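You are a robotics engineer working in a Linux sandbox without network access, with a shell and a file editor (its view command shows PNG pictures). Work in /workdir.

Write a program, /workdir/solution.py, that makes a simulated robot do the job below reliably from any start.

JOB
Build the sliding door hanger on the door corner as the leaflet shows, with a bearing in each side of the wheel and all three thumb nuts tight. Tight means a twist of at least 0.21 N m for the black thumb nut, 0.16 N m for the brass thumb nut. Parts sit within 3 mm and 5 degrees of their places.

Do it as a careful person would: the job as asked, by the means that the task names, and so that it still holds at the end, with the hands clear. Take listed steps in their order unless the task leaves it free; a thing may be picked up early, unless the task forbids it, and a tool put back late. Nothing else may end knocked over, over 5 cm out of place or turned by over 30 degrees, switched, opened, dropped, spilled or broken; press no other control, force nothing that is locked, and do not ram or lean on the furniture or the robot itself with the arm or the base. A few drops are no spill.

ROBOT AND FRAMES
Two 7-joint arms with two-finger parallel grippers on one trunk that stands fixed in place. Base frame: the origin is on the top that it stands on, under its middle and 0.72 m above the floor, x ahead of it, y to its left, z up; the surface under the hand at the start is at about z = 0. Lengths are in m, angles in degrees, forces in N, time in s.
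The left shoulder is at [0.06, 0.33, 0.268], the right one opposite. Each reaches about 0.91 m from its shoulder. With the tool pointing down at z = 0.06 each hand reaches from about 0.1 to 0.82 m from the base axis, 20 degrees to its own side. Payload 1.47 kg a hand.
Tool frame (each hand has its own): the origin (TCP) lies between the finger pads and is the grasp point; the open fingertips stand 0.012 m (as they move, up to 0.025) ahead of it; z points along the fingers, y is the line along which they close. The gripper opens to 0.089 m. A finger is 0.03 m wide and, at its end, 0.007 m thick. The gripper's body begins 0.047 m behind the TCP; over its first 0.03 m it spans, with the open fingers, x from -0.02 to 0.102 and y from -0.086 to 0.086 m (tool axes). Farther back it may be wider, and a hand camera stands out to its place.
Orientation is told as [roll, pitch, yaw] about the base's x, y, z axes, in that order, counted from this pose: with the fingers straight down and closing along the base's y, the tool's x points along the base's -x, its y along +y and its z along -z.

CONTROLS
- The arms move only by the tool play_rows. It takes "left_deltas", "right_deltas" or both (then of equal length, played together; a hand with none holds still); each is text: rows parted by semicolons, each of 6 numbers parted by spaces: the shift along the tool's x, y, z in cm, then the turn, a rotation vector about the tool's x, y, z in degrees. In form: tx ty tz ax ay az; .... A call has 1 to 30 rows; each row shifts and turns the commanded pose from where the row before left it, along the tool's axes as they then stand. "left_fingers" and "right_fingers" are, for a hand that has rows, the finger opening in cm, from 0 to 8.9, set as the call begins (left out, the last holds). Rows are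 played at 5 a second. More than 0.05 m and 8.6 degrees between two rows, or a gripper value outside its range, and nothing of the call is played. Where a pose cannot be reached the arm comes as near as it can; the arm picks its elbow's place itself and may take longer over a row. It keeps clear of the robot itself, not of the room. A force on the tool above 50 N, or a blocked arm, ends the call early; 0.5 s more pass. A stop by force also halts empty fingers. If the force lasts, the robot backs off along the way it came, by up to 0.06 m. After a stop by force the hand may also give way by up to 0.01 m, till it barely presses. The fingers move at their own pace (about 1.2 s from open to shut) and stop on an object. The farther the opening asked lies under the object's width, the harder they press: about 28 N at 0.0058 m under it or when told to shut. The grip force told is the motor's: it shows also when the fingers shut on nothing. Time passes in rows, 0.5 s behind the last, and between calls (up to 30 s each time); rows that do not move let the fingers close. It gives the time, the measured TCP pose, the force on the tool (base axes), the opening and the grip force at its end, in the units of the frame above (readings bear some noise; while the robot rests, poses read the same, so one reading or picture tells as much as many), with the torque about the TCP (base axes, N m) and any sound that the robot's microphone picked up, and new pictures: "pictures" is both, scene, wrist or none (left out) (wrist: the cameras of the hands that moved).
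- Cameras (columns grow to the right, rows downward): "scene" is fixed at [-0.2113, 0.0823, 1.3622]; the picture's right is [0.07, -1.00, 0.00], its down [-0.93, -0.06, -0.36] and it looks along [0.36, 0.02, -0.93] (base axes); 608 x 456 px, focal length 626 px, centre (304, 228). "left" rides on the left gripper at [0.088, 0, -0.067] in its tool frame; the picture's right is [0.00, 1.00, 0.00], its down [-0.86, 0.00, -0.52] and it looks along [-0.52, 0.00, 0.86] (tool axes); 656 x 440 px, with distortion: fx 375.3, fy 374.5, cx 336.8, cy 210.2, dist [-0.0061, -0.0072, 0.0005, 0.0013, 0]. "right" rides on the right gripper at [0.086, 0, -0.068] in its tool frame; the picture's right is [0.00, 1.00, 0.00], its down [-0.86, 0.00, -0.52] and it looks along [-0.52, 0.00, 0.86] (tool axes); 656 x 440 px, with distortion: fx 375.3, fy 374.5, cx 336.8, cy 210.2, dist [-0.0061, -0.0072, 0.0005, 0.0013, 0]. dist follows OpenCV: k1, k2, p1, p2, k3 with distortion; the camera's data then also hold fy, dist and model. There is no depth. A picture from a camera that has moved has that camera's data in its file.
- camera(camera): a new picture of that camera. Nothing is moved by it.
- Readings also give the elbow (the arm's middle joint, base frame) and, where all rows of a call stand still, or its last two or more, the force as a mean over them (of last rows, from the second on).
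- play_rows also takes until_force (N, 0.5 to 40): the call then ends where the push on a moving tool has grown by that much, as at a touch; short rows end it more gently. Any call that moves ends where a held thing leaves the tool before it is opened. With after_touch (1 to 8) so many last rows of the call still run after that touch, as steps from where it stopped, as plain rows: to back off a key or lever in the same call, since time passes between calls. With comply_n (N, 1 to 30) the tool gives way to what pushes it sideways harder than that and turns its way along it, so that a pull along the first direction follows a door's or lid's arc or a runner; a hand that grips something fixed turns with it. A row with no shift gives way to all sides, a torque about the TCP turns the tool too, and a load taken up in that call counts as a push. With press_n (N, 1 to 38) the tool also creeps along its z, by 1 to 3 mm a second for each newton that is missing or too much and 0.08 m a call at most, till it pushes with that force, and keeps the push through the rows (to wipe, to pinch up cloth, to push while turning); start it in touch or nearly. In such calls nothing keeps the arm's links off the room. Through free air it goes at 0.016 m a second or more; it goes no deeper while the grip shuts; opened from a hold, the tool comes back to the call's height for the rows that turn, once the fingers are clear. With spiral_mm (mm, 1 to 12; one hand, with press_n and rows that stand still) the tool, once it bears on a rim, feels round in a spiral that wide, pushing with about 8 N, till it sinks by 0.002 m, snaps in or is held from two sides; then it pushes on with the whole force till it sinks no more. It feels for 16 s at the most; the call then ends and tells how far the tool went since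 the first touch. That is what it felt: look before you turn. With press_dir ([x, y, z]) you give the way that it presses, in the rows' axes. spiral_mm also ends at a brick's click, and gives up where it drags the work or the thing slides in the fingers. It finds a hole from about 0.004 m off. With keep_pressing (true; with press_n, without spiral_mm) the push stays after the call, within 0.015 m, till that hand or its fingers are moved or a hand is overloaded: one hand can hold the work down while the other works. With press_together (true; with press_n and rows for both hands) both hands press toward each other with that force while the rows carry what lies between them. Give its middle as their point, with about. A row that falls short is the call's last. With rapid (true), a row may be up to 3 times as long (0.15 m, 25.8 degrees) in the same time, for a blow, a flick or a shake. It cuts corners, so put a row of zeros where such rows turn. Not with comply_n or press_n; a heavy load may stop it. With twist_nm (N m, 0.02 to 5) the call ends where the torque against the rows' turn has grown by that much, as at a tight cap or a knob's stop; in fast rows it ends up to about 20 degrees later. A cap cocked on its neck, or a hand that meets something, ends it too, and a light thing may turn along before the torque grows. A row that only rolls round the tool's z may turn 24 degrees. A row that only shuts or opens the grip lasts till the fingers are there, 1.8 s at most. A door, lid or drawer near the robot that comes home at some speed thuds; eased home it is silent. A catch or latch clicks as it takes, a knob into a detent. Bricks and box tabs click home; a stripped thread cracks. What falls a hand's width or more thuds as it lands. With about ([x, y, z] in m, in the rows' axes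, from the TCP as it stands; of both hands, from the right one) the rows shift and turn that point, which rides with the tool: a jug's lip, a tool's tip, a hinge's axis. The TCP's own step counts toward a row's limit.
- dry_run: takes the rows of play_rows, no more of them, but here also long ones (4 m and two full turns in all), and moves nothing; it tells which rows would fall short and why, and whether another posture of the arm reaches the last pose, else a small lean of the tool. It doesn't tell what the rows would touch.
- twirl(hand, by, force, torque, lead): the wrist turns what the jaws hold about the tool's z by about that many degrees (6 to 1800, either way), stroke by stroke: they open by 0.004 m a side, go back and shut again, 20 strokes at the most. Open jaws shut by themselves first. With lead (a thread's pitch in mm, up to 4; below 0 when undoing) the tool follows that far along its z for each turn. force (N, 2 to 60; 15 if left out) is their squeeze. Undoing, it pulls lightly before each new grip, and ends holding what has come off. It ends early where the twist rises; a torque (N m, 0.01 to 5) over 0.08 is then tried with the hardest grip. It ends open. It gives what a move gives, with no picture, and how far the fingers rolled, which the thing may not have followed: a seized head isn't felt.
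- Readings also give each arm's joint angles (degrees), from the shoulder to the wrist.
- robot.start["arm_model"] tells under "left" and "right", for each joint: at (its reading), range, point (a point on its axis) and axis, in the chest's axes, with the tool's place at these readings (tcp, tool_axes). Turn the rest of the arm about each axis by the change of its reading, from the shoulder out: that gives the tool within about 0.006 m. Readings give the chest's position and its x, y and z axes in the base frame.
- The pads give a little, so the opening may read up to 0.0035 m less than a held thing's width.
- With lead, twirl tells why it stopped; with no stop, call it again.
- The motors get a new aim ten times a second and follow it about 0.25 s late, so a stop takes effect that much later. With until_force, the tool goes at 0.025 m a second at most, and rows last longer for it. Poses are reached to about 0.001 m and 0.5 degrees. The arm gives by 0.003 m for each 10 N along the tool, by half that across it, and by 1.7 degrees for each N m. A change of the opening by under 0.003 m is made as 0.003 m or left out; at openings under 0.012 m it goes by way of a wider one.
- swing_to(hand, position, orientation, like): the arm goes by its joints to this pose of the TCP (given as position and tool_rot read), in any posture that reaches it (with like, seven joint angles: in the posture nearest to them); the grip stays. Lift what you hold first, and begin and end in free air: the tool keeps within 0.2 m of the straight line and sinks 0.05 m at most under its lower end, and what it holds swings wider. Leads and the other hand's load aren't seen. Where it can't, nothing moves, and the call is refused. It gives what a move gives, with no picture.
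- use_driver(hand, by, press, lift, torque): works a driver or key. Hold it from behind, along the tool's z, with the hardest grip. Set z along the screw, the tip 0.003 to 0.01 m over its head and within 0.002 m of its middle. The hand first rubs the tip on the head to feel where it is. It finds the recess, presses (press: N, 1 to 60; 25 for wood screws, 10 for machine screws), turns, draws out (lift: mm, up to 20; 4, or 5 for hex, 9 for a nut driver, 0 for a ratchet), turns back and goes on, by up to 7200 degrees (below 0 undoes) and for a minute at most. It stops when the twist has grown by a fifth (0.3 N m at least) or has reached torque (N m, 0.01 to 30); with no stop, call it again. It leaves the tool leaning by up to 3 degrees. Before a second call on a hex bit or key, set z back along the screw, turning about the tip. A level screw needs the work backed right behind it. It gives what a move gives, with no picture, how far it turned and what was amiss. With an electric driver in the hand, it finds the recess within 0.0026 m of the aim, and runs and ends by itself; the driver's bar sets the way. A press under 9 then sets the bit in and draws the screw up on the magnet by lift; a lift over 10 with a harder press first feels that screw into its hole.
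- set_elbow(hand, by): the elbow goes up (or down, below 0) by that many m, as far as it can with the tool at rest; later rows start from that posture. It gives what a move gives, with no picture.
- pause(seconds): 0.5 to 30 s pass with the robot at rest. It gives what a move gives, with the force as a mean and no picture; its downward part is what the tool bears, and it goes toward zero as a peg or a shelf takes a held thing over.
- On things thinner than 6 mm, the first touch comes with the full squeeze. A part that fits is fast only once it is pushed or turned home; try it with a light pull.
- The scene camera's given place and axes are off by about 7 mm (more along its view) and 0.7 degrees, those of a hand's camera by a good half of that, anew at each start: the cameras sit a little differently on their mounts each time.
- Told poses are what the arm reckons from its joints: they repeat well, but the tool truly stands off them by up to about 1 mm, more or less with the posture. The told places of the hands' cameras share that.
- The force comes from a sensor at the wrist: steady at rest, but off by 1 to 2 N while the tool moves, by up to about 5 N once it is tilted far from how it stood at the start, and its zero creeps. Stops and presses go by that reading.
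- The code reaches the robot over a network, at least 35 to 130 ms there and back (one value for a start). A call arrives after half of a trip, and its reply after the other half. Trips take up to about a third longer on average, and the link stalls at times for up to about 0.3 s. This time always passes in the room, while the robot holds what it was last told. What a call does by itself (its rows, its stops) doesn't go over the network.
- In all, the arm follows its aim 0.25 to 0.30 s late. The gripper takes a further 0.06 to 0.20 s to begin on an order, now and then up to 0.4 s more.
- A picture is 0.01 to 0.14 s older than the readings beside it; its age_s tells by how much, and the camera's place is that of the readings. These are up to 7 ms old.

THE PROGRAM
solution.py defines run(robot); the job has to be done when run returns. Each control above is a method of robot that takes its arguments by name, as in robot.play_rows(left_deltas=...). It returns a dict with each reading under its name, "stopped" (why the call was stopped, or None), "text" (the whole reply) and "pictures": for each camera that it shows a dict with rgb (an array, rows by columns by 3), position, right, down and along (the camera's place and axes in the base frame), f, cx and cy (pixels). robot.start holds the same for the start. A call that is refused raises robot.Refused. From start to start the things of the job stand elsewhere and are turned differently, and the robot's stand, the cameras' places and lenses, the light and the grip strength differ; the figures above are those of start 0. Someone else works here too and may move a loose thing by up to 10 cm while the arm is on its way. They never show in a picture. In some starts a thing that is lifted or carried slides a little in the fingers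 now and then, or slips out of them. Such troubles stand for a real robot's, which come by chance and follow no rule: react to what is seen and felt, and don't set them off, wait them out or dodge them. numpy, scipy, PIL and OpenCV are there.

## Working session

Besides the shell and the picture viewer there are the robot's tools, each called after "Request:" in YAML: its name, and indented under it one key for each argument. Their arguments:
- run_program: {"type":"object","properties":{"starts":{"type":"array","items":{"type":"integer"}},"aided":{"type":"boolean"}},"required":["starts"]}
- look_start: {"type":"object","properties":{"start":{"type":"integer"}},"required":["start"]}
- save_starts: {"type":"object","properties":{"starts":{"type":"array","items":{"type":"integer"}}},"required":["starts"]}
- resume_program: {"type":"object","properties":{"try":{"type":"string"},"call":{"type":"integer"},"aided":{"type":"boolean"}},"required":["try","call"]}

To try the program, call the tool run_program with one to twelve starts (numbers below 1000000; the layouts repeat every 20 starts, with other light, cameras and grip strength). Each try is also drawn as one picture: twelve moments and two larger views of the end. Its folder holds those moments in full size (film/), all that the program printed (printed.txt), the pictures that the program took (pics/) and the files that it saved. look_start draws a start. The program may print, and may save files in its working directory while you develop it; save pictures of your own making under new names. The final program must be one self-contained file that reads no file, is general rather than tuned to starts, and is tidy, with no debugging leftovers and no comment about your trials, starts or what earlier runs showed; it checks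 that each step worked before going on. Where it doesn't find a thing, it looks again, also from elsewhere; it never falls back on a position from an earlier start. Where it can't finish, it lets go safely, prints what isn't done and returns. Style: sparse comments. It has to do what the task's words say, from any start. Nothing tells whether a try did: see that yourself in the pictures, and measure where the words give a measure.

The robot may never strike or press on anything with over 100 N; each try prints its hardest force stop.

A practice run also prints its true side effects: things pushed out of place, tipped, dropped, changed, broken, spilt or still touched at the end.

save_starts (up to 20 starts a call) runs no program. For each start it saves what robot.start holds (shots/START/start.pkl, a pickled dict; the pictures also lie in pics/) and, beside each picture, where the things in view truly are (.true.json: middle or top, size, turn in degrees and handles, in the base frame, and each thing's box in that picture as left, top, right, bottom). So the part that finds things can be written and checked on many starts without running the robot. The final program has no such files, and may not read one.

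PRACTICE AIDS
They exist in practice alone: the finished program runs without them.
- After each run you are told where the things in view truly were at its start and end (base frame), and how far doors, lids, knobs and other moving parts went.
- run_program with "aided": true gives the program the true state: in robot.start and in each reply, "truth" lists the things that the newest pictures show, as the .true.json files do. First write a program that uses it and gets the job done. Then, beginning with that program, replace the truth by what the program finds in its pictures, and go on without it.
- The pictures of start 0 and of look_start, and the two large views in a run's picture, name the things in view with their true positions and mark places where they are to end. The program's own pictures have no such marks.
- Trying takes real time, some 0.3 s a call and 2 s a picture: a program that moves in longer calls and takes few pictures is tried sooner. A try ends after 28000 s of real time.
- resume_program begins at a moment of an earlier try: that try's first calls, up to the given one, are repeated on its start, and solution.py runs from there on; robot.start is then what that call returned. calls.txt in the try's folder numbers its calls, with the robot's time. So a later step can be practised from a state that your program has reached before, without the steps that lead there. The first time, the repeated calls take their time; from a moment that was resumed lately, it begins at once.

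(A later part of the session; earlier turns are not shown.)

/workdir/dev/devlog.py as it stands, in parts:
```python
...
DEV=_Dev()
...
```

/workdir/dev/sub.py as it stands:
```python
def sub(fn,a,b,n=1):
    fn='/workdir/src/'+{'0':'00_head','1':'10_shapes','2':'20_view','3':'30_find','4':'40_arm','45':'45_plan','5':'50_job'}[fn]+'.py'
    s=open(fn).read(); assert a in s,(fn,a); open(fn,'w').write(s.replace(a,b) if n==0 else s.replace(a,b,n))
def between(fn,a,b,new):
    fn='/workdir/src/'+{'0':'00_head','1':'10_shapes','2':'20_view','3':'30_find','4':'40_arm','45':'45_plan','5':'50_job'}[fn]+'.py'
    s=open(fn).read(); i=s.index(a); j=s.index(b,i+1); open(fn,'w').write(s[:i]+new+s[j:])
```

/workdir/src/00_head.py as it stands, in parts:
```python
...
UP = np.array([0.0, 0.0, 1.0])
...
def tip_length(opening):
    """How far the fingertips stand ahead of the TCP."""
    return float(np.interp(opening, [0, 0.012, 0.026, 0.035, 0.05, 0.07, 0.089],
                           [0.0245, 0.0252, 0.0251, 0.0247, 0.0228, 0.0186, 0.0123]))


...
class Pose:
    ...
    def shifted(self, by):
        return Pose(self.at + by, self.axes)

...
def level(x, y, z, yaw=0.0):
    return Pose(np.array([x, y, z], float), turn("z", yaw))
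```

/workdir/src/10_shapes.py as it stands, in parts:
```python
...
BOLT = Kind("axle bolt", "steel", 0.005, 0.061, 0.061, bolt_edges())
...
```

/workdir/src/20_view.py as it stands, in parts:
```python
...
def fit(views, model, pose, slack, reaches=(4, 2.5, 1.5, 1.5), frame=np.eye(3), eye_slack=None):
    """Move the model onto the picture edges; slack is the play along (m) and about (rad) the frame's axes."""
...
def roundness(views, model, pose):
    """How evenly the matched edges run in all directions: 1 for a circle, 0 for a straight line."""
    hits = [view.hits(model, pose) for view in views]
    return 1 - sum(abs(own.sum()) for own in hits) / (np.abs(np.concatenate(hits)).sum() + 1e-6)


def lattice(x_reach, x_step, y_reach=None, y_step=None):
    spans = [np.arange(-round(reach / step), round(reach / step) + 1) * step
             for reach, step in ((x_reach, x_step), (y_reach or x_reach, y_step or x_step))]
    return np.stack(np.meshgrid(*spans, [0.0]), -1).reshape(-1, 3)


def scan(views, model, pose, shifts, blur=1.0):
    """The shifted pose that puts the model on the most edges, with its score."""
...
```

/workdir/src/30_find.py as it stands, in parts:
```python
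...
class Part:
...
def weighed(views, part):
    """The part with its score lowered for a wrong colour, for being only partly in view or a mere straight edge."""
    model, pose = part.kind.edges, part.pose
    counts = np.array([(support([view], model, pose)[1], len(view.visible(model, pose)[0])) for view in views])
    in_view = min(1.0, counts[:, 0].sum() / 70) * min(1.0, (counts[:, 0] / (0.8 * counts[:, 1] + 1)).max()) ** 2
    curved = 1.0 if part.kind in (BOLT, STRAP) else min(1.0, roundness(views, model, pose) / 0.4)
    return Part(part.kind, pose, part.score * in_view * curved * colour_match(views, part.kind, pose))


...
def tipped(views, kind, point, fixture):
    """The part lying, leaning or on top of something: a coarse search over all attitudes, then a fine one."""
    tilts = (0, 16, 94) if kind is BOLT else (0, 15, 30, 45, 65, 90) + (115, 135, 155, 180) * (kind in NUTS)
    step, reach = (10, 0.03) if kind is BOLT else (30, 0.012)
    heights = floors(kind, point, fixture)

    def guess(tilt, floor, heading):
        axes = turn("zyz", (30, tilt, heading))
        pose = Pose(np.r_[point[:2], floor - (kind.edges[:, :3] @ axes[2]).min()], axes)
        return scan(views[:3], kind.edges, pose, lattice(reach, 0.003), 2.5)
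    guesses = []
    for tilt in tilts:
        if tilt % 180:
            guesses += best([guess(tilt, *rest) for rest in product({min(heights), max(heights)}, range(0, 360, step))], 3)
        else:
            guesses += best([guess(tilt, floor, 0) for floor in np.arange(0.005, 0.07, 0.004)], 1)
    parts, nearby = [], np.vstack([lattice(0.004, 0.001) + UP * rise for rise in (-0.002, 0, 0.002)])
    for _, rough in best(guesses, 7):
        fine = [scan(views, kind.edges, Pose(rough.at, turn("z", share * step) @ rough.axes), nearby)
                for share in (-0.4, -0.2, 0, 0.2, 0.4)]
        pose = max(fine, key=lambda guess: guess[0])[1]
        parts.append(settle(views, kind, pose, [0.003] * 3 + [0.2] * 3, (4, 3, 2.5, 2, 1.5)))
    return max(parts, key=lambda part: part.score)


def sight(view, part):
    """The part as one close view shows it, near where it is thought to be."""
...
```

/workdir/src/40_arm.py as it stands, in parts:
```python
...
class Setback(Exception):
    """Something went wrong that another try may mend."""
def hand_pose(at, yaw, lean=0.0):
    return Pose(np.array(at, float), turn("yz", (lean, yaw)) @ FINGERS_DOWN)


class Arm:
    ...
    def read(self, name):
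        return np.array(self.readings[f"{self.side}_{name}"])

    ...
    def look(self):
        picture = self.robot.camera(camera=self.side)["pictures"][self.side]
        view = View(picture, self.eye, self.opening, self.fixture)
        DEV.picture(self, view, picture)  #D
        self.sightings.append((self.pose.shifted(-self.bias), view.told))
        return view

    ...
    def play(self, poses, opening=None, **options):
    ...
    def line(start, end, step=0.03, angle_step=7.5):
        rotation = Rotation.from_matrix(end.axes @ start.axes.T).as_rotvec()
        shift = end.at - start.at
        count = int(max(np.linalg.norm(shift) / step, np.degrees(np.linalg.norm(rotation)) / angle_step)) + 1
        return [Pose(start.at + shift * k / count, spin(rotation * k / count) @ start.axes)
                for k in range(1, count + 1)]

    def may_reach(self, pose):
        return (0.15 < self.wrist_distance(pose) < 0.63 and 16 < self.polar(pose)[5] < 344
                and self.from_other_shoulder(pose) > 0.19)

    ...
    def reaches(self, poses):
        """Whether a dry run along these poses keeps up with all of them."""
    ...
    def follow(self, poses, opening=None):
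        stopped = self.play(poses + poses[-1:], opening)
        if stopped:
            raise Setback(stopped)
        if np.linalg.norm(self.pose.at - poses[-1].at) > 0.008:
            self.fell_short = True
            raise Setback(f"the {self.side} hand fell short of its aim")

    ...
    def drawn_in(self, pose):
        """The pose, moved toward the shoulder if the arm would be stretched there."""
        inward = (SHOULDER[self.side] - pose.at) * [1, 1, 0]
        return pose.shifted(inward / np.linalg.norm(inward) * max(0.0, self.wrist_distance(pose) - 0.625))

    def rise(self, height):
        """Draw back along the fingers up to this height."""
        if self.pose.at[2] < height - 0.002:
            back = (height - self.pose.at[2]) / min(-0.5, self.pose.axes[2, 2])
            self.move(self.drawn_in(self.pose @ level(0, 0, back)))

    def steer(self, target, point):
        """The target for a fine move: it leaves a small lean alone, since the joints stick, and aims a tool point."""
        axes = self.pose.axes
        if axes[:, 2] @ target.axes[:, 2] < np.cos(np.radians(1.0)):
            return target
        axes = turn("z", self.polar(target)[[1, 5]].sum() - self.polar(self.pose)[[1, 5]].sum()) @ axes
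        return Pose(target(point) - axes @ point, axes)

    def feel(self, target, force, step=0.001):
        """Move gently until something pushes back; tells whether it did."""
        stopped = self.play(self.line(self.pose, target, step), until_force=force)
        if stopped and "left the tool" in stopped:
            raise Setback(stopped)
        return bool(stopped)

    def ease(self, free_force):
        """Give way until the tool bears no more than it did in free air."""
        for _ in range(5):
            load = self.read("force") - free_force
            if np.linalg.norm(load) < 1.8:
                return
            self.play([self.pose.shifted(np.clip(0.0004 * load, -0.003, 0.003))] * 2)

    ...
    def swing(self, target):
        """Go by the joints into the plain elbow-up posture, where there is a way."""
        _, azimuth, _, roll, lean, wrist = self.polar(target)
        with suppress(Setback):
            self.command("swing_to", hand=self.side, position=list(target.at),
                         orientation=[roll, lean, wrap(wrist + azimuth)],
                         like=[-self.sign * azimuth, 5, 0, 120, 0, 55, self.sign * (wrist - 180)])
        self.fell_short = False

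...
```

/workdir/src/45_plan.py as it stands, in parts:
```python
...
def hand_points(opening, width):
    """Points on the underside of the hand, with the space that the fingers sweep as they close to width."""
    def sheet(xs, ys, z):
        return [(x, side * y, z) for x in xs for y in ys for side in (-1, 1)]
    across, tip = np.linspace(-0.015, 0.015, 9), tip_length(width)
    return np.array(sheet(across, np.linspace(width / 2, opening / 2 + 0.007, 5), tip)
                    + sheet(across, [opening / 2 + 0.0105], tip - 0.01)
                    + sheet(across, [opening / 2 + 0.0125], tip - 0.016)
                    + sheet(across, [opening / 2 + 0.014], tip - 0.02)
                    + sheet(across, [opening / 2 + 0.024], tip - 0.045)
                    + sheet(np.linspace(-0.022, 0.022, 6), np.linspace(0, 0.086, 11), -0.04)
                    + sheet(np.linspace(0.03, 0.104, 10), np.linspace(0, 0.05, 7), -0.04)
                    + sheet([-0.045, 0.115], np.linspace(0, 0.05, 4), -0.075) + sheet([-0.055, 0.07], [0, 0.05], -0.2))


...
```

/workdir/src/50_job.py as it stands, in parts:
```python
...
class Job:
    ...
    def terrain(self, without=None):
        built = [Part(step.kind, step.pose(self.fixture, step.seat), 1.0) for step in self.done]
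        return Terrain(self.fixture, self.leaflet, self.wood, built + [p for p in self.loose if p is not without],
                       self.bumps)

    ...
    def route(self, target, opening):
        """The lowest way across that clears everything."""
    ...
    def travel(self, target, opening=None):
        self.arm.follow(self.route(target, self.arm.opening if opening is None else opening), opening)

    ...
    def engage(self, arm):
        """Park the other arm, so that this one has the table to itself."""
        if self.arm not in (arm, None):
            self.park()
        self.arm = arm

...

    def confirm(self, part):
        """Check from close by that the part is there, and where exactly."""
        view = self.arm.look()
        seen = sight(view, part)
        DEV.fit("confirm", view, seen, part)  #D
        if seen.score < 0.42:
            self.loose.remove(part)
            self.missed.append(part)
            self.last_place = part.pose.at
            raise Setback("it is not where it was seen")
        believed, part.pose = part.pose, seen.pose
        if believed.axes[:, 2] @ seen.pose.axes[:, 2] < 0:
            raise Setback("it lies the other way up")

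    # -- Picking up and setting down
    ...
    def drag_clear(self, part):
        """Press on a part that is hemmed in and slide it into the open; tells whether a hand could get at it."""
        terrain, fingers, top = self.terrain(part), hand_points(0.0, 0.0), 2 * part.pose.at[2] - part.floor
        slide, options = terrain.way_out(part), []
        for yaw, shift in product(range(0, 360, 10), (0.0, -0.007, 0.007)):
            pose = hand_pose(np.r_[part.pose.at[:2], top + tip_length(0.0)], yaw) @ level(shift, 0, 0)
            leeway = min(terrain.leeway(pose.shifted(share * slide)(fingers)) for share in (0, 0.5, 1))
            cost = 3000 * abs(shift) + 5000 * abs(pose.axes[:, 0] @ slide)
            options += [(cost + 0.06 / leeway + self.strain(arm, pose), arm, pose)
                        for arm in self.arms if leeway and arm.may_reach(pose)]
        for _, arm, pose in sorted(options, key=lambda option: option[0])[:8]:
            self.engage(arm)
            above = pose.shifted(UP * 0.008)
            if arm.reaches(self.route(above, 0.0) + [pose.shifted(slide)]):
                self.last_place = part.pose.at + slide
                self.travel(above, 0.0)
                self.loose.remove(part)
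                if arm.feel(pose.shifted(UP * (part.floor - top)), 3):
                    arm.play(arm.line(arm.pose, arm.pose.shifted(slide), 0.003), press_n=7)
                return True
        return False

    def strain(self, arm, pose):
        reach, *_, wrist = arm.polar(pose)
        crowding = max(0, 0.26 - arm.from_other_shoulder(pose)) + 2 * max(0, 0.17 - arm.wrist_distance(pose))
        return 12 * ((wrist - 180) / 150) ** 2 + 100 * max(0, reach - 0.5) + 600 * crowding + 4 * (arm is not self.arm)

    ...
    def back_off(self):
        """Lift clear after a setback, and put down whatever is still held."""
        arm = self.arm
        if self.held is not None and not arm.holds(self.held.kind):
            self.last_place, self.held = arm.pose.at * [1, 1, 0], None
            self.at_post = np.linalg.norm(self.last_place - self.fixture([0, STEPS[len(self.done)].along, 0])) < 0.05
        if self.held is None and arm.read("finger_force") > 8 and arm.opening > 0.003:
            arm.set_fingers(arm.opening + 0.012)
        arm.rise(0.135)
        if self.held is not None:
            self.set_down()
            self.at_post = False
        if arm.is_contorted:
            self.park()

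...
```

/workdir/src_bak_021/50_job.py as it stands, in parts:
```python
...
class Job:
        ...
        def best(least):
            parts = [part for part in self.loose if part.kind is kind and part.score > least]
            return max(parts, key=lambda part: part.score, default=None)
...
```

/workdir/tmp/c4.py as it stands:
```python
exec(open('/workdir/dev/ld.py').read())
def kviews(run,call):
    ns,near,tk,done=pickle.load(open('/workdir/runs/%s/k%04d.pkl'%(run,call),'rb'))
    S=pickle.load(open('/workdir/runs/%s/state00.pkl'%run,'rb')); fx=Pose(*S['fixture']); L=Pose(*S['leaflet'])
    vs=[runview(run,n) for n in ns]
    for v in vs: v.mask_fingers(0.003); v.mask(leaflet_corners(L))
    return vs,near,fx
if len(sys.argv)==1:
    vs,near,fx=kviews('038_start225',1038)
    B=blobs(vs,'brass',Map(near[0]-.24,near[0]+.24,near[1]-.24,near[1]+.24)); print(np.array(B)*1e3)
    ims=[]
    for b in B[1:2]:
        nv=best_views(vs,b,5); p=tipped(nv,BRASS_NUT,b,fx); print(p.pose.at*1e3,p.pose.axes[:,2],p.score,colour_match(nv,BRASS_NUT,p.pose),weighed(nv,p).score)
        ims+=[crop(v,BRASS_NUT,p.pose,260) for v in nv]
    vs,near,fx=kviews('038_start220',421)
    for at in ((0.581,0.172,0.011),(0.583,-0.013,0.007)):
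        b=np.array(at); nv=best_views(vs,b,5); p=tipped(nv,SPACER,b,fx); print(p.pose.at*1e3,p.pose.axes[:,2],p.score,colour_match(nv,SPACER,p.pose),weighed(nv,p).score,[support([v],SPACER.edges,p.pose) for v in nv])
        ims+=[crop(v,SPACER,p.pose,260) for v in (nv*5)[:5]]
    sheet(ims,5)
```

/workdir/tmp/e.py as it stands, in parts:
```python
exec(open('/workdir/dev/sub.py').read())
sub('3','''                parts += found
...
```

View /workdir/tmp/a.png

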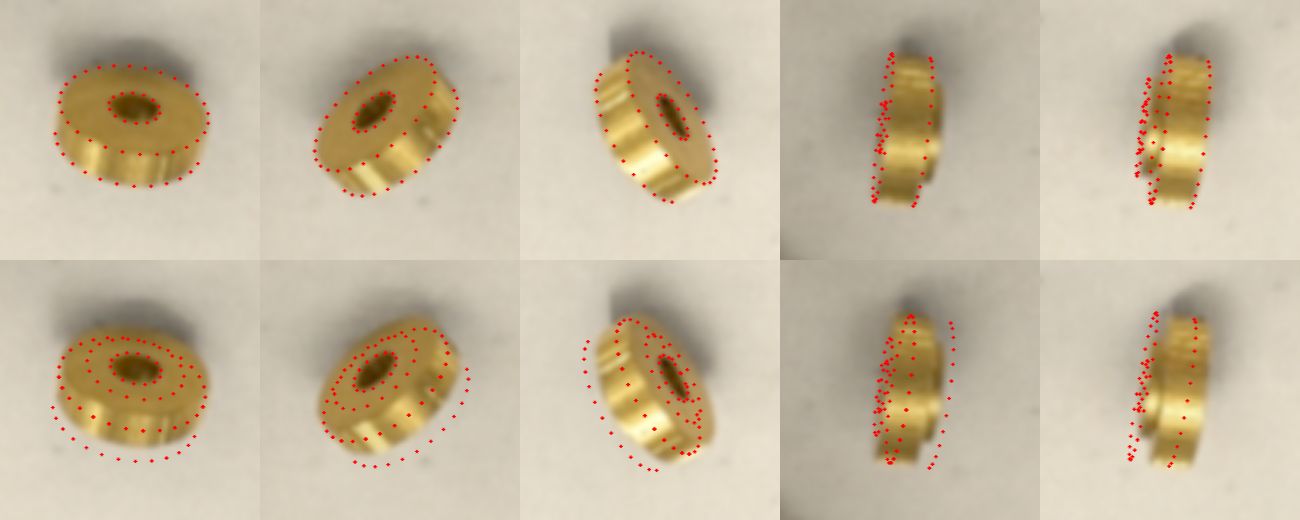

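```bash
cd /workdir && cat > tmp/e1.py <<'E'
exec(open('/workdir/dev/sub.py').read())
between('3','    guesses = []\n    for tilt in tilts:','        fine = [scan(views','''    guesses = []
    for tilt in tilts:
        rests = (product({min(heights), max(heights)}, range(0, 360, step)) if tilt % 180
                 else product(np.arange(0.005, 0.07, 0.004), [0]))
        guesses += best([guess(tilt, *rest) for rest in rests], 4 if tilt in (90, 94) else 1)
    parts, nearby = [], np.vstack([lattice(0.004, 0.001) + UP * rise for rise in (-0.002, 0, 0.002)])
    for _, rough in guesses:
''')
sub('3','roundness(views, model, pose) / 0.4','roundness(views, model, pose) / 0.3')
# lying bolt
between('5','    def confirm(self, part):','        believed, part.pose','''    def confirm(self, part):
        """Check from close by that the part is there, and where exactly."""
        view = self.arm.look()
        seen = sight(view, part)
        DEV.fit("confirm", view, seen, part)  #D
        lying_bolt = part.kind is BOLT and part.pose.tilt > 20  # its highlights mislead a single view
        if seen.score < (0.27 if lying_bolt else 0.42):
            self.loose.remove(part)
            self.missed.append(part)
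            self.last_place = part.pose.at
            raise Setback("it is not where it was seen")
        if lying_bolt:
            return
''')
# denser hand
sub('45','''                    + sheet([-0.045, 0.115], np.linspace(0, 0.05, 4), -0.075) + sheet([-0.055, 0.07], [0, 0.05], -0.2))''',
'''                    + sheet([-0.024], np.linspace(0, 0.086, 11), -0.06) + sheet([-0.024], [0.06, 0.073, 0.086], -0.08)
                    + sheet([0.115], np.linspace(0, 0.05, 4), -0.075) + sheet([0.07], [0, 0.05], -0.2)
                    + [point for z in np.arange(-0.07, -0.21, -0.01)
                       for point in sheet([-0.04 + 0.075 * z], np.linspace(0, 0.05, 6), z)])''')
between('4','    def rise(self, height):','    def steer(','''    def rise(self, height):
        """Draw back along the fingers, then straight up to this height."""
        if self.pose.at[2] < height - 0.002:
            back = min(0.05, (height - self.pose.at[2]) / max(0.5, -self.pose.axes[2, 2]))
            clear = self.pose @ level(0, 0, -back)
            top = self.drawn_in(clear.shifted(UP * (height - clear.at[2])))
            self.follow(self.line(self.pose, clear) + self.line(clear, top))

''')
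sub('5','''        arm.rise(0.135)
        if self.held is not None:''','''        with suppress(Setback):
            arm.rise(0.135)
        if self.held is not None:''')
between('5','        for yaw, shift in product(range(0, 360, 10)','    def strain(','''
        def leeway(pose):
            return min(terrain.leeway(pose.shifted(share * slide)(fingers)) for share in np.linspace(0, 1, 5))
        for yaw, shift in product(range(0, 360, 10), (0.0, -0.007, 0.007)):
            pose = hand_pose(np.r_[part.pose.at[:2], top + tip_length(0.0)], yaw) @ level(shift, 0, 0)
            if room := leeway(pose):
                cost = 3000 * abs(shift) + 5000 * abs(pose.axes[:, 0] @ slide) + 0.06 / room
                options += [(cost + self.strain(arm, pose), arm, pose) for arm in self.arms if arm.may_reach(pose)]
        for _, arm, pose in sorted(options, key=lambda option: option[0])[:8]:
            self.engage(arm)
            above = pose.shifted(UP * 0.008)
            if arm.reaches(self.route(above, 0.0) + [pose.shifted(slide)]):
                self.last_place = part.pose.at
                self.travel(above, 0.0)
                self.loose.remove(part)
                if arm.feel(pose.shifted(UP * (part.floor - top)), 3) and leeway(arm.pose.shifted(UP * 0.002)):
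                    self.last_place = part.pose.at + arm.slide(slide)
                return True
        return False

''')
sub('4','''    def ease(self, free_force):''','''    def slide(self, shift):
        """Press down and move along, bit by bit, until something is in the way; tells how far the tool went."""
        start, count = self.pose, int(np.linalg.norm(shift) / 0.01) + 1
        for _ in range(count):
            stopped = self.play(self.line(self.pose, self.pose.shifted(shift / count), 0.003), press_n=7)
            if stopped or np.linalg.norm(self.read("force")[:2]) > 12:
                break
        return self.pose.at - start.at

    def ease(self, free_force):''')
E
python tmp/e1.py;  python tmp/c4.py | sed -n 5,7p | cut -c1-150; grep -n "rise(" src/*.py; sed -n '/def drag_clear/,/def strain/p' src/50_job.py | head -8
```

```text
[ 478.99 -299.63   16.28] [0.76 0.65 0.  ] 0.6869860947769453 1.0 0.6869860947769453
[582.63 177.71   9.24] [-0.98  0.01 -0.19] 0.6195154052445628 1.0 0.03986158345911838 [(np.float64(0.0), 2), (np.float64(0.5711182409675238), 13), (np
[583.31 -10.4    8.94] [-0.23 -0.1   0.97] 0.15198134053715712 0.6823529411764706 0.0010461411748270064 [(np.float64(0.05161631609434987), 6), (np.flo
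src/40_arm.py:149:    def rise(self, height):
src/50_job.py:114:            arm.rise(min(at[2], LOOKOUT))
src/50_job.py:462:                arm.rise(aim(step.entry + 0.013).at[2])
src/50_job.py:466:            arm.rise(aim(step.entry + 0.003).at[2])
src/50_job.py:599:            arm.rise(0.135)
    def drag_clear(self, part):
        """Press on a part that is hemmed in and slide it into the open; tells whether a hand could get at it."""
        terrain, fingers, top = self.terrain(part), hand_points(0.0, 0.0), 2 * part.pose.at[2] - part.floor
        slide, options = terrain.way_out(part), []

        def leeway(pose):
            return min(terrain.leeway(pose.shifted(share * slide)(fingers)) for share in np.linspace(0, 1, 5))
        for yaw, shift in product(range(0, 360, 10), (0.0, -0.007, 0.007)):
```

```bash
cd /workdir; ls; ls src dev tmp | head -150; wc -l src/*
```

```text
data
dev
pics
runs
shots
solution.py
src
src_bak_021
src_bak_027
src_bak_030
src_bak_035
start0
tmp
dev:
base0.py
binj.sh
build.py
devlog.py
geo.py
inject.py
isum.sh
last.sh
ld.py
lg.sh
off.py
par.sh
resume.py
resume_head.py
sub.py
sum.sh
survey_collect.py
tail.sh
vis0.py

src:
00_head.py
10_shapes.py
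20_view.py
30_find.py
40_arm.py
45_plan.py
50_job.py

tmp:
a.png
ax.py
b.png
b1.png
b1.py
b2.png
b2.py
b3.py
b4.py
c2.py
c3.py
c4.py
c5.py
cal100.pkl
cal101.pkl
cal102.pkl
cal103.pkl
cal104.pkl
cal105.pkl
cal106.pkl
cal107.pkl
cal108.pkl
cal109.pkl
cal110.pkl
cal111.pkl
cal112.pkl
cal113.pkl
cal114.pkl
cal115.pkl
cal116.pkl
cal117.pkl
cal118.pkl
cal119.pkl
cf.py
e.py
e1.py
e2.py
e3.py
e3.txt
e4.py
e5.py
g1.py
g2.py
h1.py
h2.py
h3.py
h4.py
k.py
kf.py
lf.py
look.py
m.py
m2.py
m3.py
m4.py
m5.py
m6.py
m7.py
o1.txt
o2.txt
p1.py
r1.py
s1.py
s2.py
s3.py
s4.py
sc0.png
sc12.png
sc16.png
sc4.png
sc8.png
sp.py
sv.py
t1.py
t2.py
t3.py
t4.py
t5.py
t6.py
t7.py
tr.py
v.py
v1.py
v2.py
v3.py
v4.py
w.py
x.py
   82 src/00_head.py
  123 src/10_shapes.py
  250 src/20_view.py
  311 src/30_find.py
  207 src/40_arm.py
  139 src/45_plan.py
  658 src/50_job.py
 1770 total
```

```bash
cd /workdir; cat dev/build.py; cat dev/par.sh; cat dev/binj.sh; nproc
```

```text
import glob,sys,re
final='final' in sys.argv
fs=sorted(glob.glob('/workdir/src/*.py'))
src=[open(f).read() for f in fs]
if not final: src.insert(1,open('/workdir/dev/devlog.py').read()+'\n\n')
s=''.join(src)
if final: s=''.join(l for l in s.splitlines(True) if not l.rstrip().endswith('#D'))
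compile(s,'solution.py','exec')
open('/workdir/solution.py','w').write(s); print(len(s.splitlines()),'lines')
#!/bin/bash
# par.sh script args... : split args over two processes
s=$1; shift; a=("$@"); n=${#a[@]}; h=$(((n+1)/2))
OMP_NUM_THREADS=1 OPENBLAS_NUM_THREADS=1 python $s ${a[@]:0:$h} > /workdir/tmp/o1.txt 2>&1 &
OMP_NUM_THREADS=1 OPENBLAS_NUM_THREADS=1 python $s ${a[@]:$h} > /workdir/tmp/o2.txt 2>&1; wait; cat /workdir/tmp/o1.txt /workdir/tmp/o2.txt
#!/bin/bash
cd /workdir; python dev/build.py; cat dev/inject.py >> solution.py; [ -n "$1" ] && echo "DROP_STEPS = $1" >> solution.py; true
2
```

```bash
cd /workdir; cat src/00_head.py src/10_shapes.py src/20_view.py
```

```text
"""Builds the sliding door hanger on the door corner, guided by the two wrist cameras."""
from contextlib import suppress
from dataclasses import dataclass, replace
from itertools import product

import cv2
import numpy as np
from scipy.spatial.transform import Rotation

UP = np.array([0.0, 0.0, 1.0])
FINGERS_DOWN = np.diag([-1.0, 1.0, -1.0])
SHOULDER = {"right": np.array([0.06, -0.33, 0.268]), "left": np.array([0.06, 0.33, 0.268])}
PLINTHS, PLINTH_RADIUS = (SHOULDER["right"][:2], SHOULDER["left"][:2], (0.0, 0.0)), 0.066

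# The fixture's frame: origin under the hex pocket, x across the board, y toward the door.
BOARD_TOP, DOOR_TOP, POST_TOP, POCKET_FLOOR, WHEEL_TOP = 0.018, 0.053, 0.073, 0.013, 0.0425
BOARD = (-0.070, 0.125, -0.065, 0.275)
DOOR, PANEL, PANEL_TOP = (-0.050, 0.120, 0.075, 0.265), (0.050, 0.120, 0.175, 0.265), 0.041
BENCH, WALL = (-0.45, 0.29, -0.525, 0.745), 0.43
POSTS = (0.0, 0.115, 0.195)
SCREWS = ((-0.056, -0.051), (0.112, -0.051), (0.111, 0.053), (-0.057, 0.257))
LEAFLET_LEAN, LEAFLET_HALF, LEAFLET_TOP, LEAFLET_DEPTH = 28.0, 0.21, 0.265, 0.195
TRAY_TOP, PEG_SEAT, REST_TOP = 0.012, 0.0228, 0.018


def turn(axis, degrees):
    return Rotation.from_euler(axis, degrees, degrees=True).as_matrix()


def spin(vector):
    return Rotation.from_rotvec(vector).as_matrix()


def wrap(angle, period=360.0):
    return (angle + period / 2) % period - period / 2


def bearing_of(vector):
    return float(np.degrees(np.arctan2(vector[1], vector[0])))


def within(points, bounds, margin=0.0):
    x, y = np.asarray(points)[..., 0], np.asarray(points)[..., 1]
    return (x > bounds[0] - margin) & (x < bounds[1] + margin) & (y > bounds[2] - margin) & (y < bounds[3] + margin)


def tip_length(opening):
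    """How far the fingertips stand ahead of the TCP."""
    return float(np.interp(opening, [0, 0.012, 0.026, 0.035, 0.05, 0.07, 0.089],
                           [0.0245, 0.0252, 0.0251, 0.0247, 0.0228, 0.0186, 0.0123]))


@dataclass
class Pose:
    at: np.ndarray
    axes: np.ndarray

    def __call__(self, points):
        return np.asarray(points) @ self.axes.T + self.at

    def __matmul__(self, other):
        return Pose(self(other.at), self.axes @ other.axes)

    def inverse(self):
        return Pose(-self.axes.T @ self.at, self.axes.T)

    def shifted(self, by):
        return Pose(self.at + by, self.axes)

    @property
    def yaw(self):
        return bearing_of(self.axes[:, 1]) - 90.0

    @property
    def tilt(self):
        return float(np.degrees(np.arccos(min(1.0, abs(self.axes[2, 2])))))


def level(x, y, z, yaw=0.0):
    return Pose(np.array([x, y, z], float), turn("z", yaw))


# ---- Edge models: rows of point, tangent, surface normal and a flag

OUTLINE, FROM_BELOW = 1.0, -1.0  # edges that show only as a round wall's outline, or only with the underside


def edges(points, tangents, normals, flag=0.0):
    return np.c_[points, np.broadcast_to(tangents, points.shape),
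                 np.broadcast_to(normals, points.shape), np.full(len(points), flag)]


def ring(radius, z, count=24, foot=False, centre=(0.0, 0.0)):
    angle = np.arange(count) * 2 * np.pi / count
    out = np.c_[np.cos(angle), np.sin(angle), np.zeros(count)]
    return edges(out * radius + [*centre, z], np.cross(UP, out), out if foot else UP)


def wall(radius, heights):
    rows = np.vstack([ring(radius, z, 24, foot=True) for z in heights])
    return edges(rows[:, :3], UP, rows[:, 6:9], OUTLINE)


def path(corners, z, spacing, foot=False):
    """Straight edges along corners that run anticlockwise round a body."""
    rows = []
    for a, b in zip(corners, corners[1:]):
        a, b = np.r_[a, z], np.r_[b, z]
        length = np.linalg.norm(b - a)
        count = max(2, round(length / spacing))
        share = (np.arange(count)[:, None] + 0.5) / count
        along = (b - a) / length
        rows.append(edges(a + share * (b - a), along, np.cross(along, UP) if foot else UP))
    return np.vstack(rows)


def box(x0, x1, y0, y1):
    return [(x0, y0), (x1, y0), (x1, y1), (x0, y1), (x0, y0)]


def hexagon(across_flats):
    angle = np.radians(np.arange(7) * 60 + 60)
    return list(np.c_[np.cos(angle), np.sin(angle)] * across_flats / np.sqrt(3))


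def fixture_edges():
    (x0, x1, y0, y1), (inner_x, _, inner_y, _) = DOOR, PANEL
    frame = [(x0, y0), (x1, y0), (x1, inner_y), (inner_x, inner_y), (inner_x, y1), (x0, y1), (x0, y0)]
    return np.vstack([path(box(*BOARD), BOARD_TOP, 0.012), path(box(*BOARD), 0.0, 0.024, foot=True),
                      path(frame, DOOR_TOP, 0.012), path(hexagon(0.0178), BOARD_TOP, 0.003)]
                     + [ring(0.004, BOARD_TOP, 10, centre=screw) for screw in SCREWS]
                     + [ring(0.0036, POST_TOP, 10, centre=(0, y)) for y in POSTS[1:]])


def bolt_edges():
    shoulder, foot = hexagon(0.0165), hexagon(0.017)
    from_below = np.vstack([path(shoulder, -0.0241, 0.005, foot=True), ring(0.0046, 0.0305, 10, foot=True)])
    from_below[:, 9] = FROM_BELOW
    return np.vstack([path(shoulder, -0.0241, 0.0025), path(foot, -0.0305, 0.0025, foot=True), from_below,
                      wall(0.005, np.linspace(-0.018, 0.027, 14)), ring(0.0046, 0.0305, 14)])


def strap_edges():
    outline = box(-0.02, 0.02, -0.1225, 0.1225)
    return np.vstack([path(outline, 0.0025, 0.008), path(outline, -0.0025, 0.008, foot=True)]
                     + [ring(r, 0.0025, 16, centre=(0, y - 0.0975)) for r, y in zip((0.0055, 0.0045, 0.0045), POSTS)])


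def leaflet_edges(rows_only=False):
    """The sheet's rim and printed panels, in a frame on the middle of its lower edge."""
    lines = [[(s, -0.2), (s, 0.2)] for s in (0.0, 0.0985, 0.187)]
    if not rows_only:
        lines += [[(0, y), (0.2, y)] for y in (-LEAFLET_HALF, 0.0995, LEAFLET_HALF)]
        lines += [[(0.1, y), (0.2, y)] for y in (-0.0015, -0.1025)] + [box(0.0125, 0.0835, -0.1865, -0.0675)]
    flat = np.vstack([path(line, 0.0, 0.03 if rows_only else 0.012) for line in lines])
    raised = turn("y", LEAFLET_LEAN - 90).T
    return edges(flat[:, :3] @ raised, flat[:, 3:6] @ raised, UP @ raised)


@dataclass(eq=False)
class Kind:
    """A sort of part; its frame lies in its middle, with z along its bore or shank."""
    name: str
    colour: str
    radius: float
    height: float
    rim: float
    edges: np.ndarray
    stands_on: tuple = (0.0, TRAY_TOP)


def disc(name, colour, radius, height, rim, face_rings, **more):
    """A round part whose full width reaches down from its top by rim."""
    top = np.vstack([ring(r, height / 2, 28 if r > 0.007 else 14) for r in face_rings])
    underside, top_from_aside = top * [1, 1, -1, 1, 1, 1, 1, 1, -1, 1], ring(radius, height / 2, 28, True)
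    underside[:28, 2], top_from_aside[:, 9] = height / 2 - rim, FROM_BELOW
    rows = np.vstack([top, ring(radius, height / 2 - rim, 28, True), underside, top_from_aside])
    return Kind(name, colour, radius, height, rim, rows, **more)


def washer(colour, radius, bore):
    """A thin disc, through which the lower rim of its bore shows."""
    kind = disc(f"{colour} washer", colour, radius, 0.003, 0.003, (radius, bore), stands_on=(PEG_SEAT, 0.0, TRAY_TOP))
    kind.edges = np.vstack([kind.edges, ring(bore, -0.0015, 14, foot=True) * [1, 1, 1, 1, 1, 1, -1, -1, 1, 1]])
    return kind


def thumb_nut(colour, radius, bore, collar):
    """A knurled head with a collar under it."""
    kind = disc(f"{colour} thumb nut", colour, radius, 0.012, 0.0083, (radius, bore))
    kind.edges = np.vstack([kind.edges, ring(collar, -0.006, 18) * [1, 1, 1, 1, 1, 1, 1, 1, -1, 1]])
    return kind


BOLT = Kind("axle bolt", "steel", 0.005, 0.061, 0.061, bolt_edges())
BEARING = disc("bearing", "red", 0.013, 0.008, 0.0073, (0.01235, 0.0107, 0.0077, 0.00565))
WHEEL = disc("wheel", "black", 0.029, 0.022, 0.0205, (0.0286, 0.0142))
SPACER = disc("spacer", "steel", 0.009, 0.010, 0.009, (0.0086, 0.0056))
STRAP = Kind("strap", "black", 0.020, 0.005, 0.005, strap_edges(), (REST_TOP, 0.0))
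BLACK_WASHER, BRASS_WASHER = washer("black", 0.01285, 0.0046), washer("brass", 0.01485, 0.0056)
NUTS = BLACK_NUT, BRASS_NUT = thumb_nut("black", 0.014, 0.0045, 0.0087), thumb_nut("brass", 0.016, 0.0055, 0.0105)
KINDS = (BOLT, BEARING, WHEEL, SPACER, STRAP, BLACK_WASHER, BRASS_WASHER, BLACK_NUT, BRASS_NUT)
FIXTURE_EDGES = fixture_edges()


# ---- Pictures and model fitting


class Eye:
    """What is learnt about one wrist camera: its told place on the tool, the error of that, zoom and colour cast."""

    def __init__(self, mount):
        self.mount = mount
        self.error = level(0, 0, 0)
        self.zoom = 1.0
        self.cast = np.zeros(2)


def told_place(picture):
    u, _, vt = np.linalg.svd(np.array([picture["right"], picture["down"], picture["along"]]).T)
    return Pose(np.array(picture["position"], float), u @ vt)


class View:
    def __init__(self, picture, eye, opening, fixture=None):
        self.eye, self.opening, self.fixture, self.told = eye, opening, fixture, told_place(picture)
        self.told_lens = np.array([[picture["f"], 0, picture["cx"]],
                                   [0, picture.get("fy", picture["f"]), picture["cy"]], [0, 0, 1.0]])
        self.size = picture["rgb"].shape[1::-1]
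        maps = cv2.initUndistortRectifyMap(self.told_lens, np.array(picture.get("dist", np.zeros(5))), None,
                                           self.told_lens, self.size, cv2.CV_32FC1)
        straight = cv2.remap(picture["rgb"], *maps, cv2.INTER_CUBIC, borderMode=cv2.BORDER_REPLICATE)
        self.image = cv2.GaussianBlur(straight.astype(np.float32), (0, 0), 0.7)
        self.mask_fingers(0.004 if fixture is None else 0.001)

    @property
    def tool(self):
        return self.told @ self.eye.mount.inverse()

    @property
    def camera(self):
        return self.told @ self.eye.error

    @property
    def lens(self):
        return self.told_lens * [self.eye.zoom, self.eye.zoom, 1]

    def project(self, points):
        q = self.camera.inverse()(points) @ self.lens.T
        return q[..., :2] / np.maximum(q[..., 2:], 1e-3)

    def mask(self, corners):
        hull = cv2.convexHull(np.clip(self.project(corners), -20000, 20000).astype(np.int32))
        cv2.fillConvexPoly(self.usable, hull, 0)

    def mask_fingers(self, margin):
        self.cache = {}
        self.usable = np.zeros(self.size[::-1], np.uint8)
        self.usable[4:-4, 4:-4] = 1
        tip = tip_length(self.opening)
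        for side in (-1, 1):
            self.mask(self.tool([(x, side * (self.opening / 2 + y), z)
                                 for x in (-0.015 - margin, 0.015 + margin)
                                 for y, z in ((-margin, tip + margin), (0.009 + margin, tip + margin),
                                              (-margin, tip - 0.06), (0.022 + margin, tip - 0.06))]))

    def behind_fixture(self, points):
        hidden, eye = np.zeros(len(points), bool), self.camera.at
        for bounds, top, depth in ((DOOR, DOOR_TOP, 0.014), (BOARD, BOARD_TOP, 0.006)) if self.fixture else ():
            crossing = eye + (points - eye) * (eye[2] - top) / np.maximum(eye[2] - points[:, 2:], 1e-3)
            hidden |= (points[:, 2] < top - depth) & within(self.fixture.inverse()(crossing), bounds)
        return hidden

    def sample(self, image, pixels, smooth=True):
        grid = pixels.reshape(-1, pixels.shape[-2], 2).astype(np.float32)
        values = cv2.remap(image, grid, None, cv2.INTER_LINEAR if smooth else cv2.INTER_NEAREST)
        return values.reshape(pixels.shape[:-1] + image.shape[2:])

    def visible(self, model, pose):
        """The model's edge points that face this camera, with their pixels and the pixel directions across them."""
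        points, tangents, normals = pose(model[:, :3]), model[:, 3:6] @ pose.axes.T, model[:, 6:9] @ pose.axes.T
        sight, is_outline = self.camera.at - points, model[:, 9] == OUTLINE
        keep = ((model[:, 9] != FROM_BELOW) | (sight @ pose.axes[:, 2] < 0)) & ~self.behind_fixture(points)
        sight -= is_outline[:, None] * tangents * (sight * tangents).sum(1, keepdims=True)
        facing = (sight * normals).sum(1) / np.linalg.norm(sight, axis=1)
        keep &= np.where(is_outline, np.abs(facing) < 0.131, facing > 0.03)
        points, tangents = points[keep], tangents[keep]
        pixels = self.project(points)
        along = self.project(points + 1e-4 * tangents) - pixels
        along /= np.linalg.norm(along, axis=1, keepdims=True) + 1e-12
        return points, pixels, along[:, ::-1] * [1, -1]

    def nearest_edges(self, model, pose, reach):
        """Model points in view, the edge pixel found across each, that direction and the edge's contrast."""
        points, pixels, across = self.visible(model, pose)
        keep = self.sample(self.usable, pixels, False) > 0 if len(points) else []
        points, pixels, across = points[keep], pixels[keep], across[keep]
        if not len(points):
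            return points, pixels, across, np.zeros(0)
        steps = np.arange(-reach - 1, reach + 1.01, 0.5)
        line = pixels[:, None] + across[:, None] * steps[:, None]
        along = across[:, None, ::-1] * [1, -1]
        profile = sum(self.sample(self.image, line + k * along) for k in (-1, 0, 1)) / 3
        slope = np.linalg.norm(profile[:, 2:] - profile[:, :-2], axis=2)
        steps = steps[1:-1]
        before, here, after = slope[:, :-2], slope[:, 1:-1], slope[:, 2:]
        contrast = here / (profile[:, 2:-2].mean(2) + 25) * ((here >= before) & (here > after))
        best = np.argmax(np.sqrt(contrast) * np.exp(-0.7 * (steps[1:-1] / reach) ** 2), 1)
        pick = np.arange(len(points)), best
        bend = np.minimum(before[pick] - 2 * here[pick] + after[pick], -1e-6)
        offset = steps[best + 1] + 0.5 * np.clip(0.5 * (before[pick] - after[pick]) / bend, -1, 1)
        return points, pixels + across * offset[:, None], across, contrast[pick]

    def hits(self, model, pose):
        """How well each model point in view lies on a picture edge, with the edge's doubled angle as the phase."""
        points, found, across, contrast = self.nearest_edges(model, pose, 2)
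        miss = np.linalg.norm(found - self.project(points), axis=1)
        allowed = np.hypot(0.85, 0.0003 * self.lens[0, 0] / np.linalg.norm(self.camera.at - pose.at))
        return np.clip((contrast - 0.02) / 0.05, 0, 1) * np.exp(-(miss / allowed) ** 2) * (across @ [1, 1j]) ** 2

    def edge_field(self, blur):
        """Edge direction as a doubled angle, scaled by a saturating contrast."""
        if blur not in self.cache:
            log = np.log(self.image + 25)
            gx, gy = (cv2.Sobel(log, cv2.CV_32F, *order, scale=1 / 8) for order in ((1, 0), (0, 1)))
            field = np.dstack([(gx * gx - gy * gy).sum(2), (2 * gx * gy).sum(2)])
            field /= (gx * gx + gy * gy).sum(2)[..., None] + 0.05 ** 2
            self.cache[blur] = cv2.GaussianBlur(field * self.usable[..., None], (0, 0), blur)
        return self.cache[blur]

    def chroma(self):
        log = np.log(self.image + 8)
        return log[..., 0] - log[..., 1] - self.eye.cast[0], log[..., 1] - log[..., 2] - self.eye.cast[1]

    def colour(self, name):
        """How much each pixel looks like the named material, from 0 to 1."""
        if name not in self.cache:
            def ramp(value, low, high):
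                return np.clip((value - low) / (high - low), 0, 1)
            red, yellow = self.chroma()
            light = self.image.max(2)
            black = ramp(light / np.percentile(light[self.usable > 0], 75), 0.62, 0.42) * ramp(red + yellow, 0.3, 0.15)
            wood = ramp(red + yellow, 0.08, 0.2)
            ground = cv2.medianBlur(np.clip(light, 0, 255).astype(np.uint8), 61) + 1.0
            maps = {"black": black, "wood": wood, "brass": ramp(yellow + 0.22 * (self.image[..., 1] > 240), 0.36, 0.52),
                    "red": ramp(red - yellow, 0.12, 0.3), "any": np.ones_like(light),
                    "steel": ramp(np.abs(light / ground - 1), 0.1, 0.25) * (1 - wood)}
            self.cache.update({key: np.round(value * 255).astype(np.uint8) for key, value in maps.items()})
        return self.cache[name]


def fit(views, model, pose, slack, reaches=(4, 2.5, 1.5, 1.5), frame=np.eye(3), eye_slack=None):
    """Move the model onto the picture edges; slack is the play along (m) and about (rad) the frame's axes."""
    slack = np.r_[slack, np.zeros(7) if eye_slack is None else eye_slack]
    moved = np.zeros(13)
    for reach in reaches:
        rows, misses, weights = [], [], []
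        for view in views:
            points, found, across, contrast = view.nearest_edges(model, pose, reach)
            camera = view.camera
            q = camera.inverse()(points)
            pull = across * view.lens.diagonal()[:2] / q[:, 2:]
            pull = np.c_[pull, -(pull * q[:, :2]).sum(1) / q[:, 2]]
            world = pull @ camera.axes.T
            rows.append(np.c_[world @ frame, np.cross(points - pose.at, world) @ frame,
                              -pull, -np.cross(q, pull), -pull[:, 2] * q[:, 2]] * slack)
            misses.append(((found - view.project(points)) * across).sum(1))
            weights.append(np.clip((contrast - 0.02) / 0.08, 0, 1))
        rows, misses, weights = np.vstack(rows), np.concatenate(misses), np.concatenate(weights)
        step = np.zeros(13)
        for spread in (1.0, 0.6, 0.35, 0.25, 0.25):
            trust = weights / (1 + ((misses - rows @ step) / (spread * reach)) ** 2) / 0.6 ** 2
            step = np.linalg.solve(rows.T * trust @ rows + np.eye(13), rows.T @ (trust * misses) - moved)
        moved += step
        step = step * slack
        pose = Pose(pose.at + frame @ step[:3], spin(frame @ step[3:6]) @ pose.axes)
        if eye_slack is not None:
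            views[0].eye.error = views[0].eye.error @ Pose(step[6:9], spin(step[9:12]))
            views[0].eye.zoom *= 1 + step[12]
    return pose


def support(views, model, pose):
    """The share of the model's edge points in view that lie on a picture edge, and how many are in view."""
    hits = np.concatenate([view.hits(model, pose) for view in views])
    return np.abs(hits).sum() / (len(hits) + 5), len(hits)


def roundness(views, model, pose):
    """How evenly the matched edges run in all directions: 1 for a circle, 0 for a straight line."""
    hits = [view.hits(model, pose) for view in views]
    return 1 - sum(abs(own.sum()) for own in hits) / (np.abs(np.concatenate(hits)).sum() + 1e-6)


def lattice(x_reach, x_step, y_reach=None, y_step=None):
    spans = [np.arange(-round(reach / step), round(reach / step) + 1) * step
             for reach, step in ((x_reach, x_step), (y_reach or x_reach, y_step or x_step))]
    return np.stack(np.meshgrid(*spans, [0.0]), -1).reshape(-1, 3)


def scan(views, model, pose, shifts, blur=1.0):
    """The shifted pose that puts the model on the most edges, with its score."""
    total, count = np.zeros(len(shifts)), 20
    for view in views:
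        points, _, across = view.visible(model, pose)
        if len(points):
            field = view.sample(view.edge_field(blur), view.project(shifts[:, None] + points))
            doubled = np.c_[across[:, 0] ** 2 - across[:, 1] ** 2, 2 * across[:, 0] * across[:, 1]]
            total += (field * doubled).sum((1, 2))
            count += len(points)
    return total.max() / count, pose.shifted(shifts[total.argmax()])


class Map:
    """A level grid over part of the table, onto which the views are laid."""

    def __init__(self, x0=-0.06, x1=0.80, y0=-0.76, y1=0.76, cell=0.002):
        self.cell, self.corner = cell, np.array([x0, y0])
        self.xy = np.stack(np.meshgrid(np.arange(x0, x1, cell), np.arange(y0, y1, cell), indexing="ij"), -1)

    def blend(self, views, colour, z):
        total, weight = np.zeros((2, *self.xy.shape[:2]), np.float32)
        for view in views:
            camera = view.camera
            plane = np.array([[0, self.cell, 0], [self.cell, 0, 0], [*self.corner, z] - camera.at]).T
            warp = view.lens @ camera.axes.T @ plane
            both = cv2.warpPerspective(np.dstack([view.colour(colour), view.usable]), warp, self.xy.shape[1::-1],
                                       flags=cv2.INTER_LINEAR | cv2.WARP_INVERSE_MAP)
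            offset = (self.xy - camera.at[:2]).astype(np.float32)
            steep = 1 / (1 + (offset ** 2).sum(2) / (camera.at[2] - z) ** 2)
            ahead = offset @ camera.axes[:2, 2] + (z - camera.at[2]) * camera.axes[2, 2] > 0
            share = both[..., 1] * ahead * np.clip(steep - 0.2, 0, 1) ** 2
            total += share * both[..., 0] / 255
            weight += share
        return total / (weight + 0.01)

    def kernel(self, reach):
        span = np.arange(-round(reach / self.cell), round(reach / self.cell) + 1) * self.cell
        return np.stack(np.meshgrid(span, span, indexing="ij"), -1)

    def peaks(self, score, apart):
        return score >= cv2.dilate(score, np.ones((2 * round(apart / self.cell) + 1,) * 2))

    def find_bars(self, image, half_size, rim, yaws):
        """Places for a filled rectangle with an empty rim, the best first."""
        grid, scores = self.kernel(np.hypot(*half_size) + 1.5 * rim), []
        for yaw in yaws:
            beyond = (np.abs(grid @ turn("z", yaw)[:2, :2]) - half_size).max(2)
            inside, around = beyond <= 0, (beyond > 0) & (beyond < rim)
            scores.append(cv2.filter2D(image, -1, (inside / inside.sum() - around / around.sum()).astype(np.float32)))
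        score, yaw = np.max(scores, axis=0), np.array(yaws)[np.argmax(scores, axis=0)]
        peaks = self.peaks(score, rim)
        return [level(*self.xy[peaks][k], 0, yaw[peaks][k]) for k in np.argsort(-score[peaks])[:8]]
```

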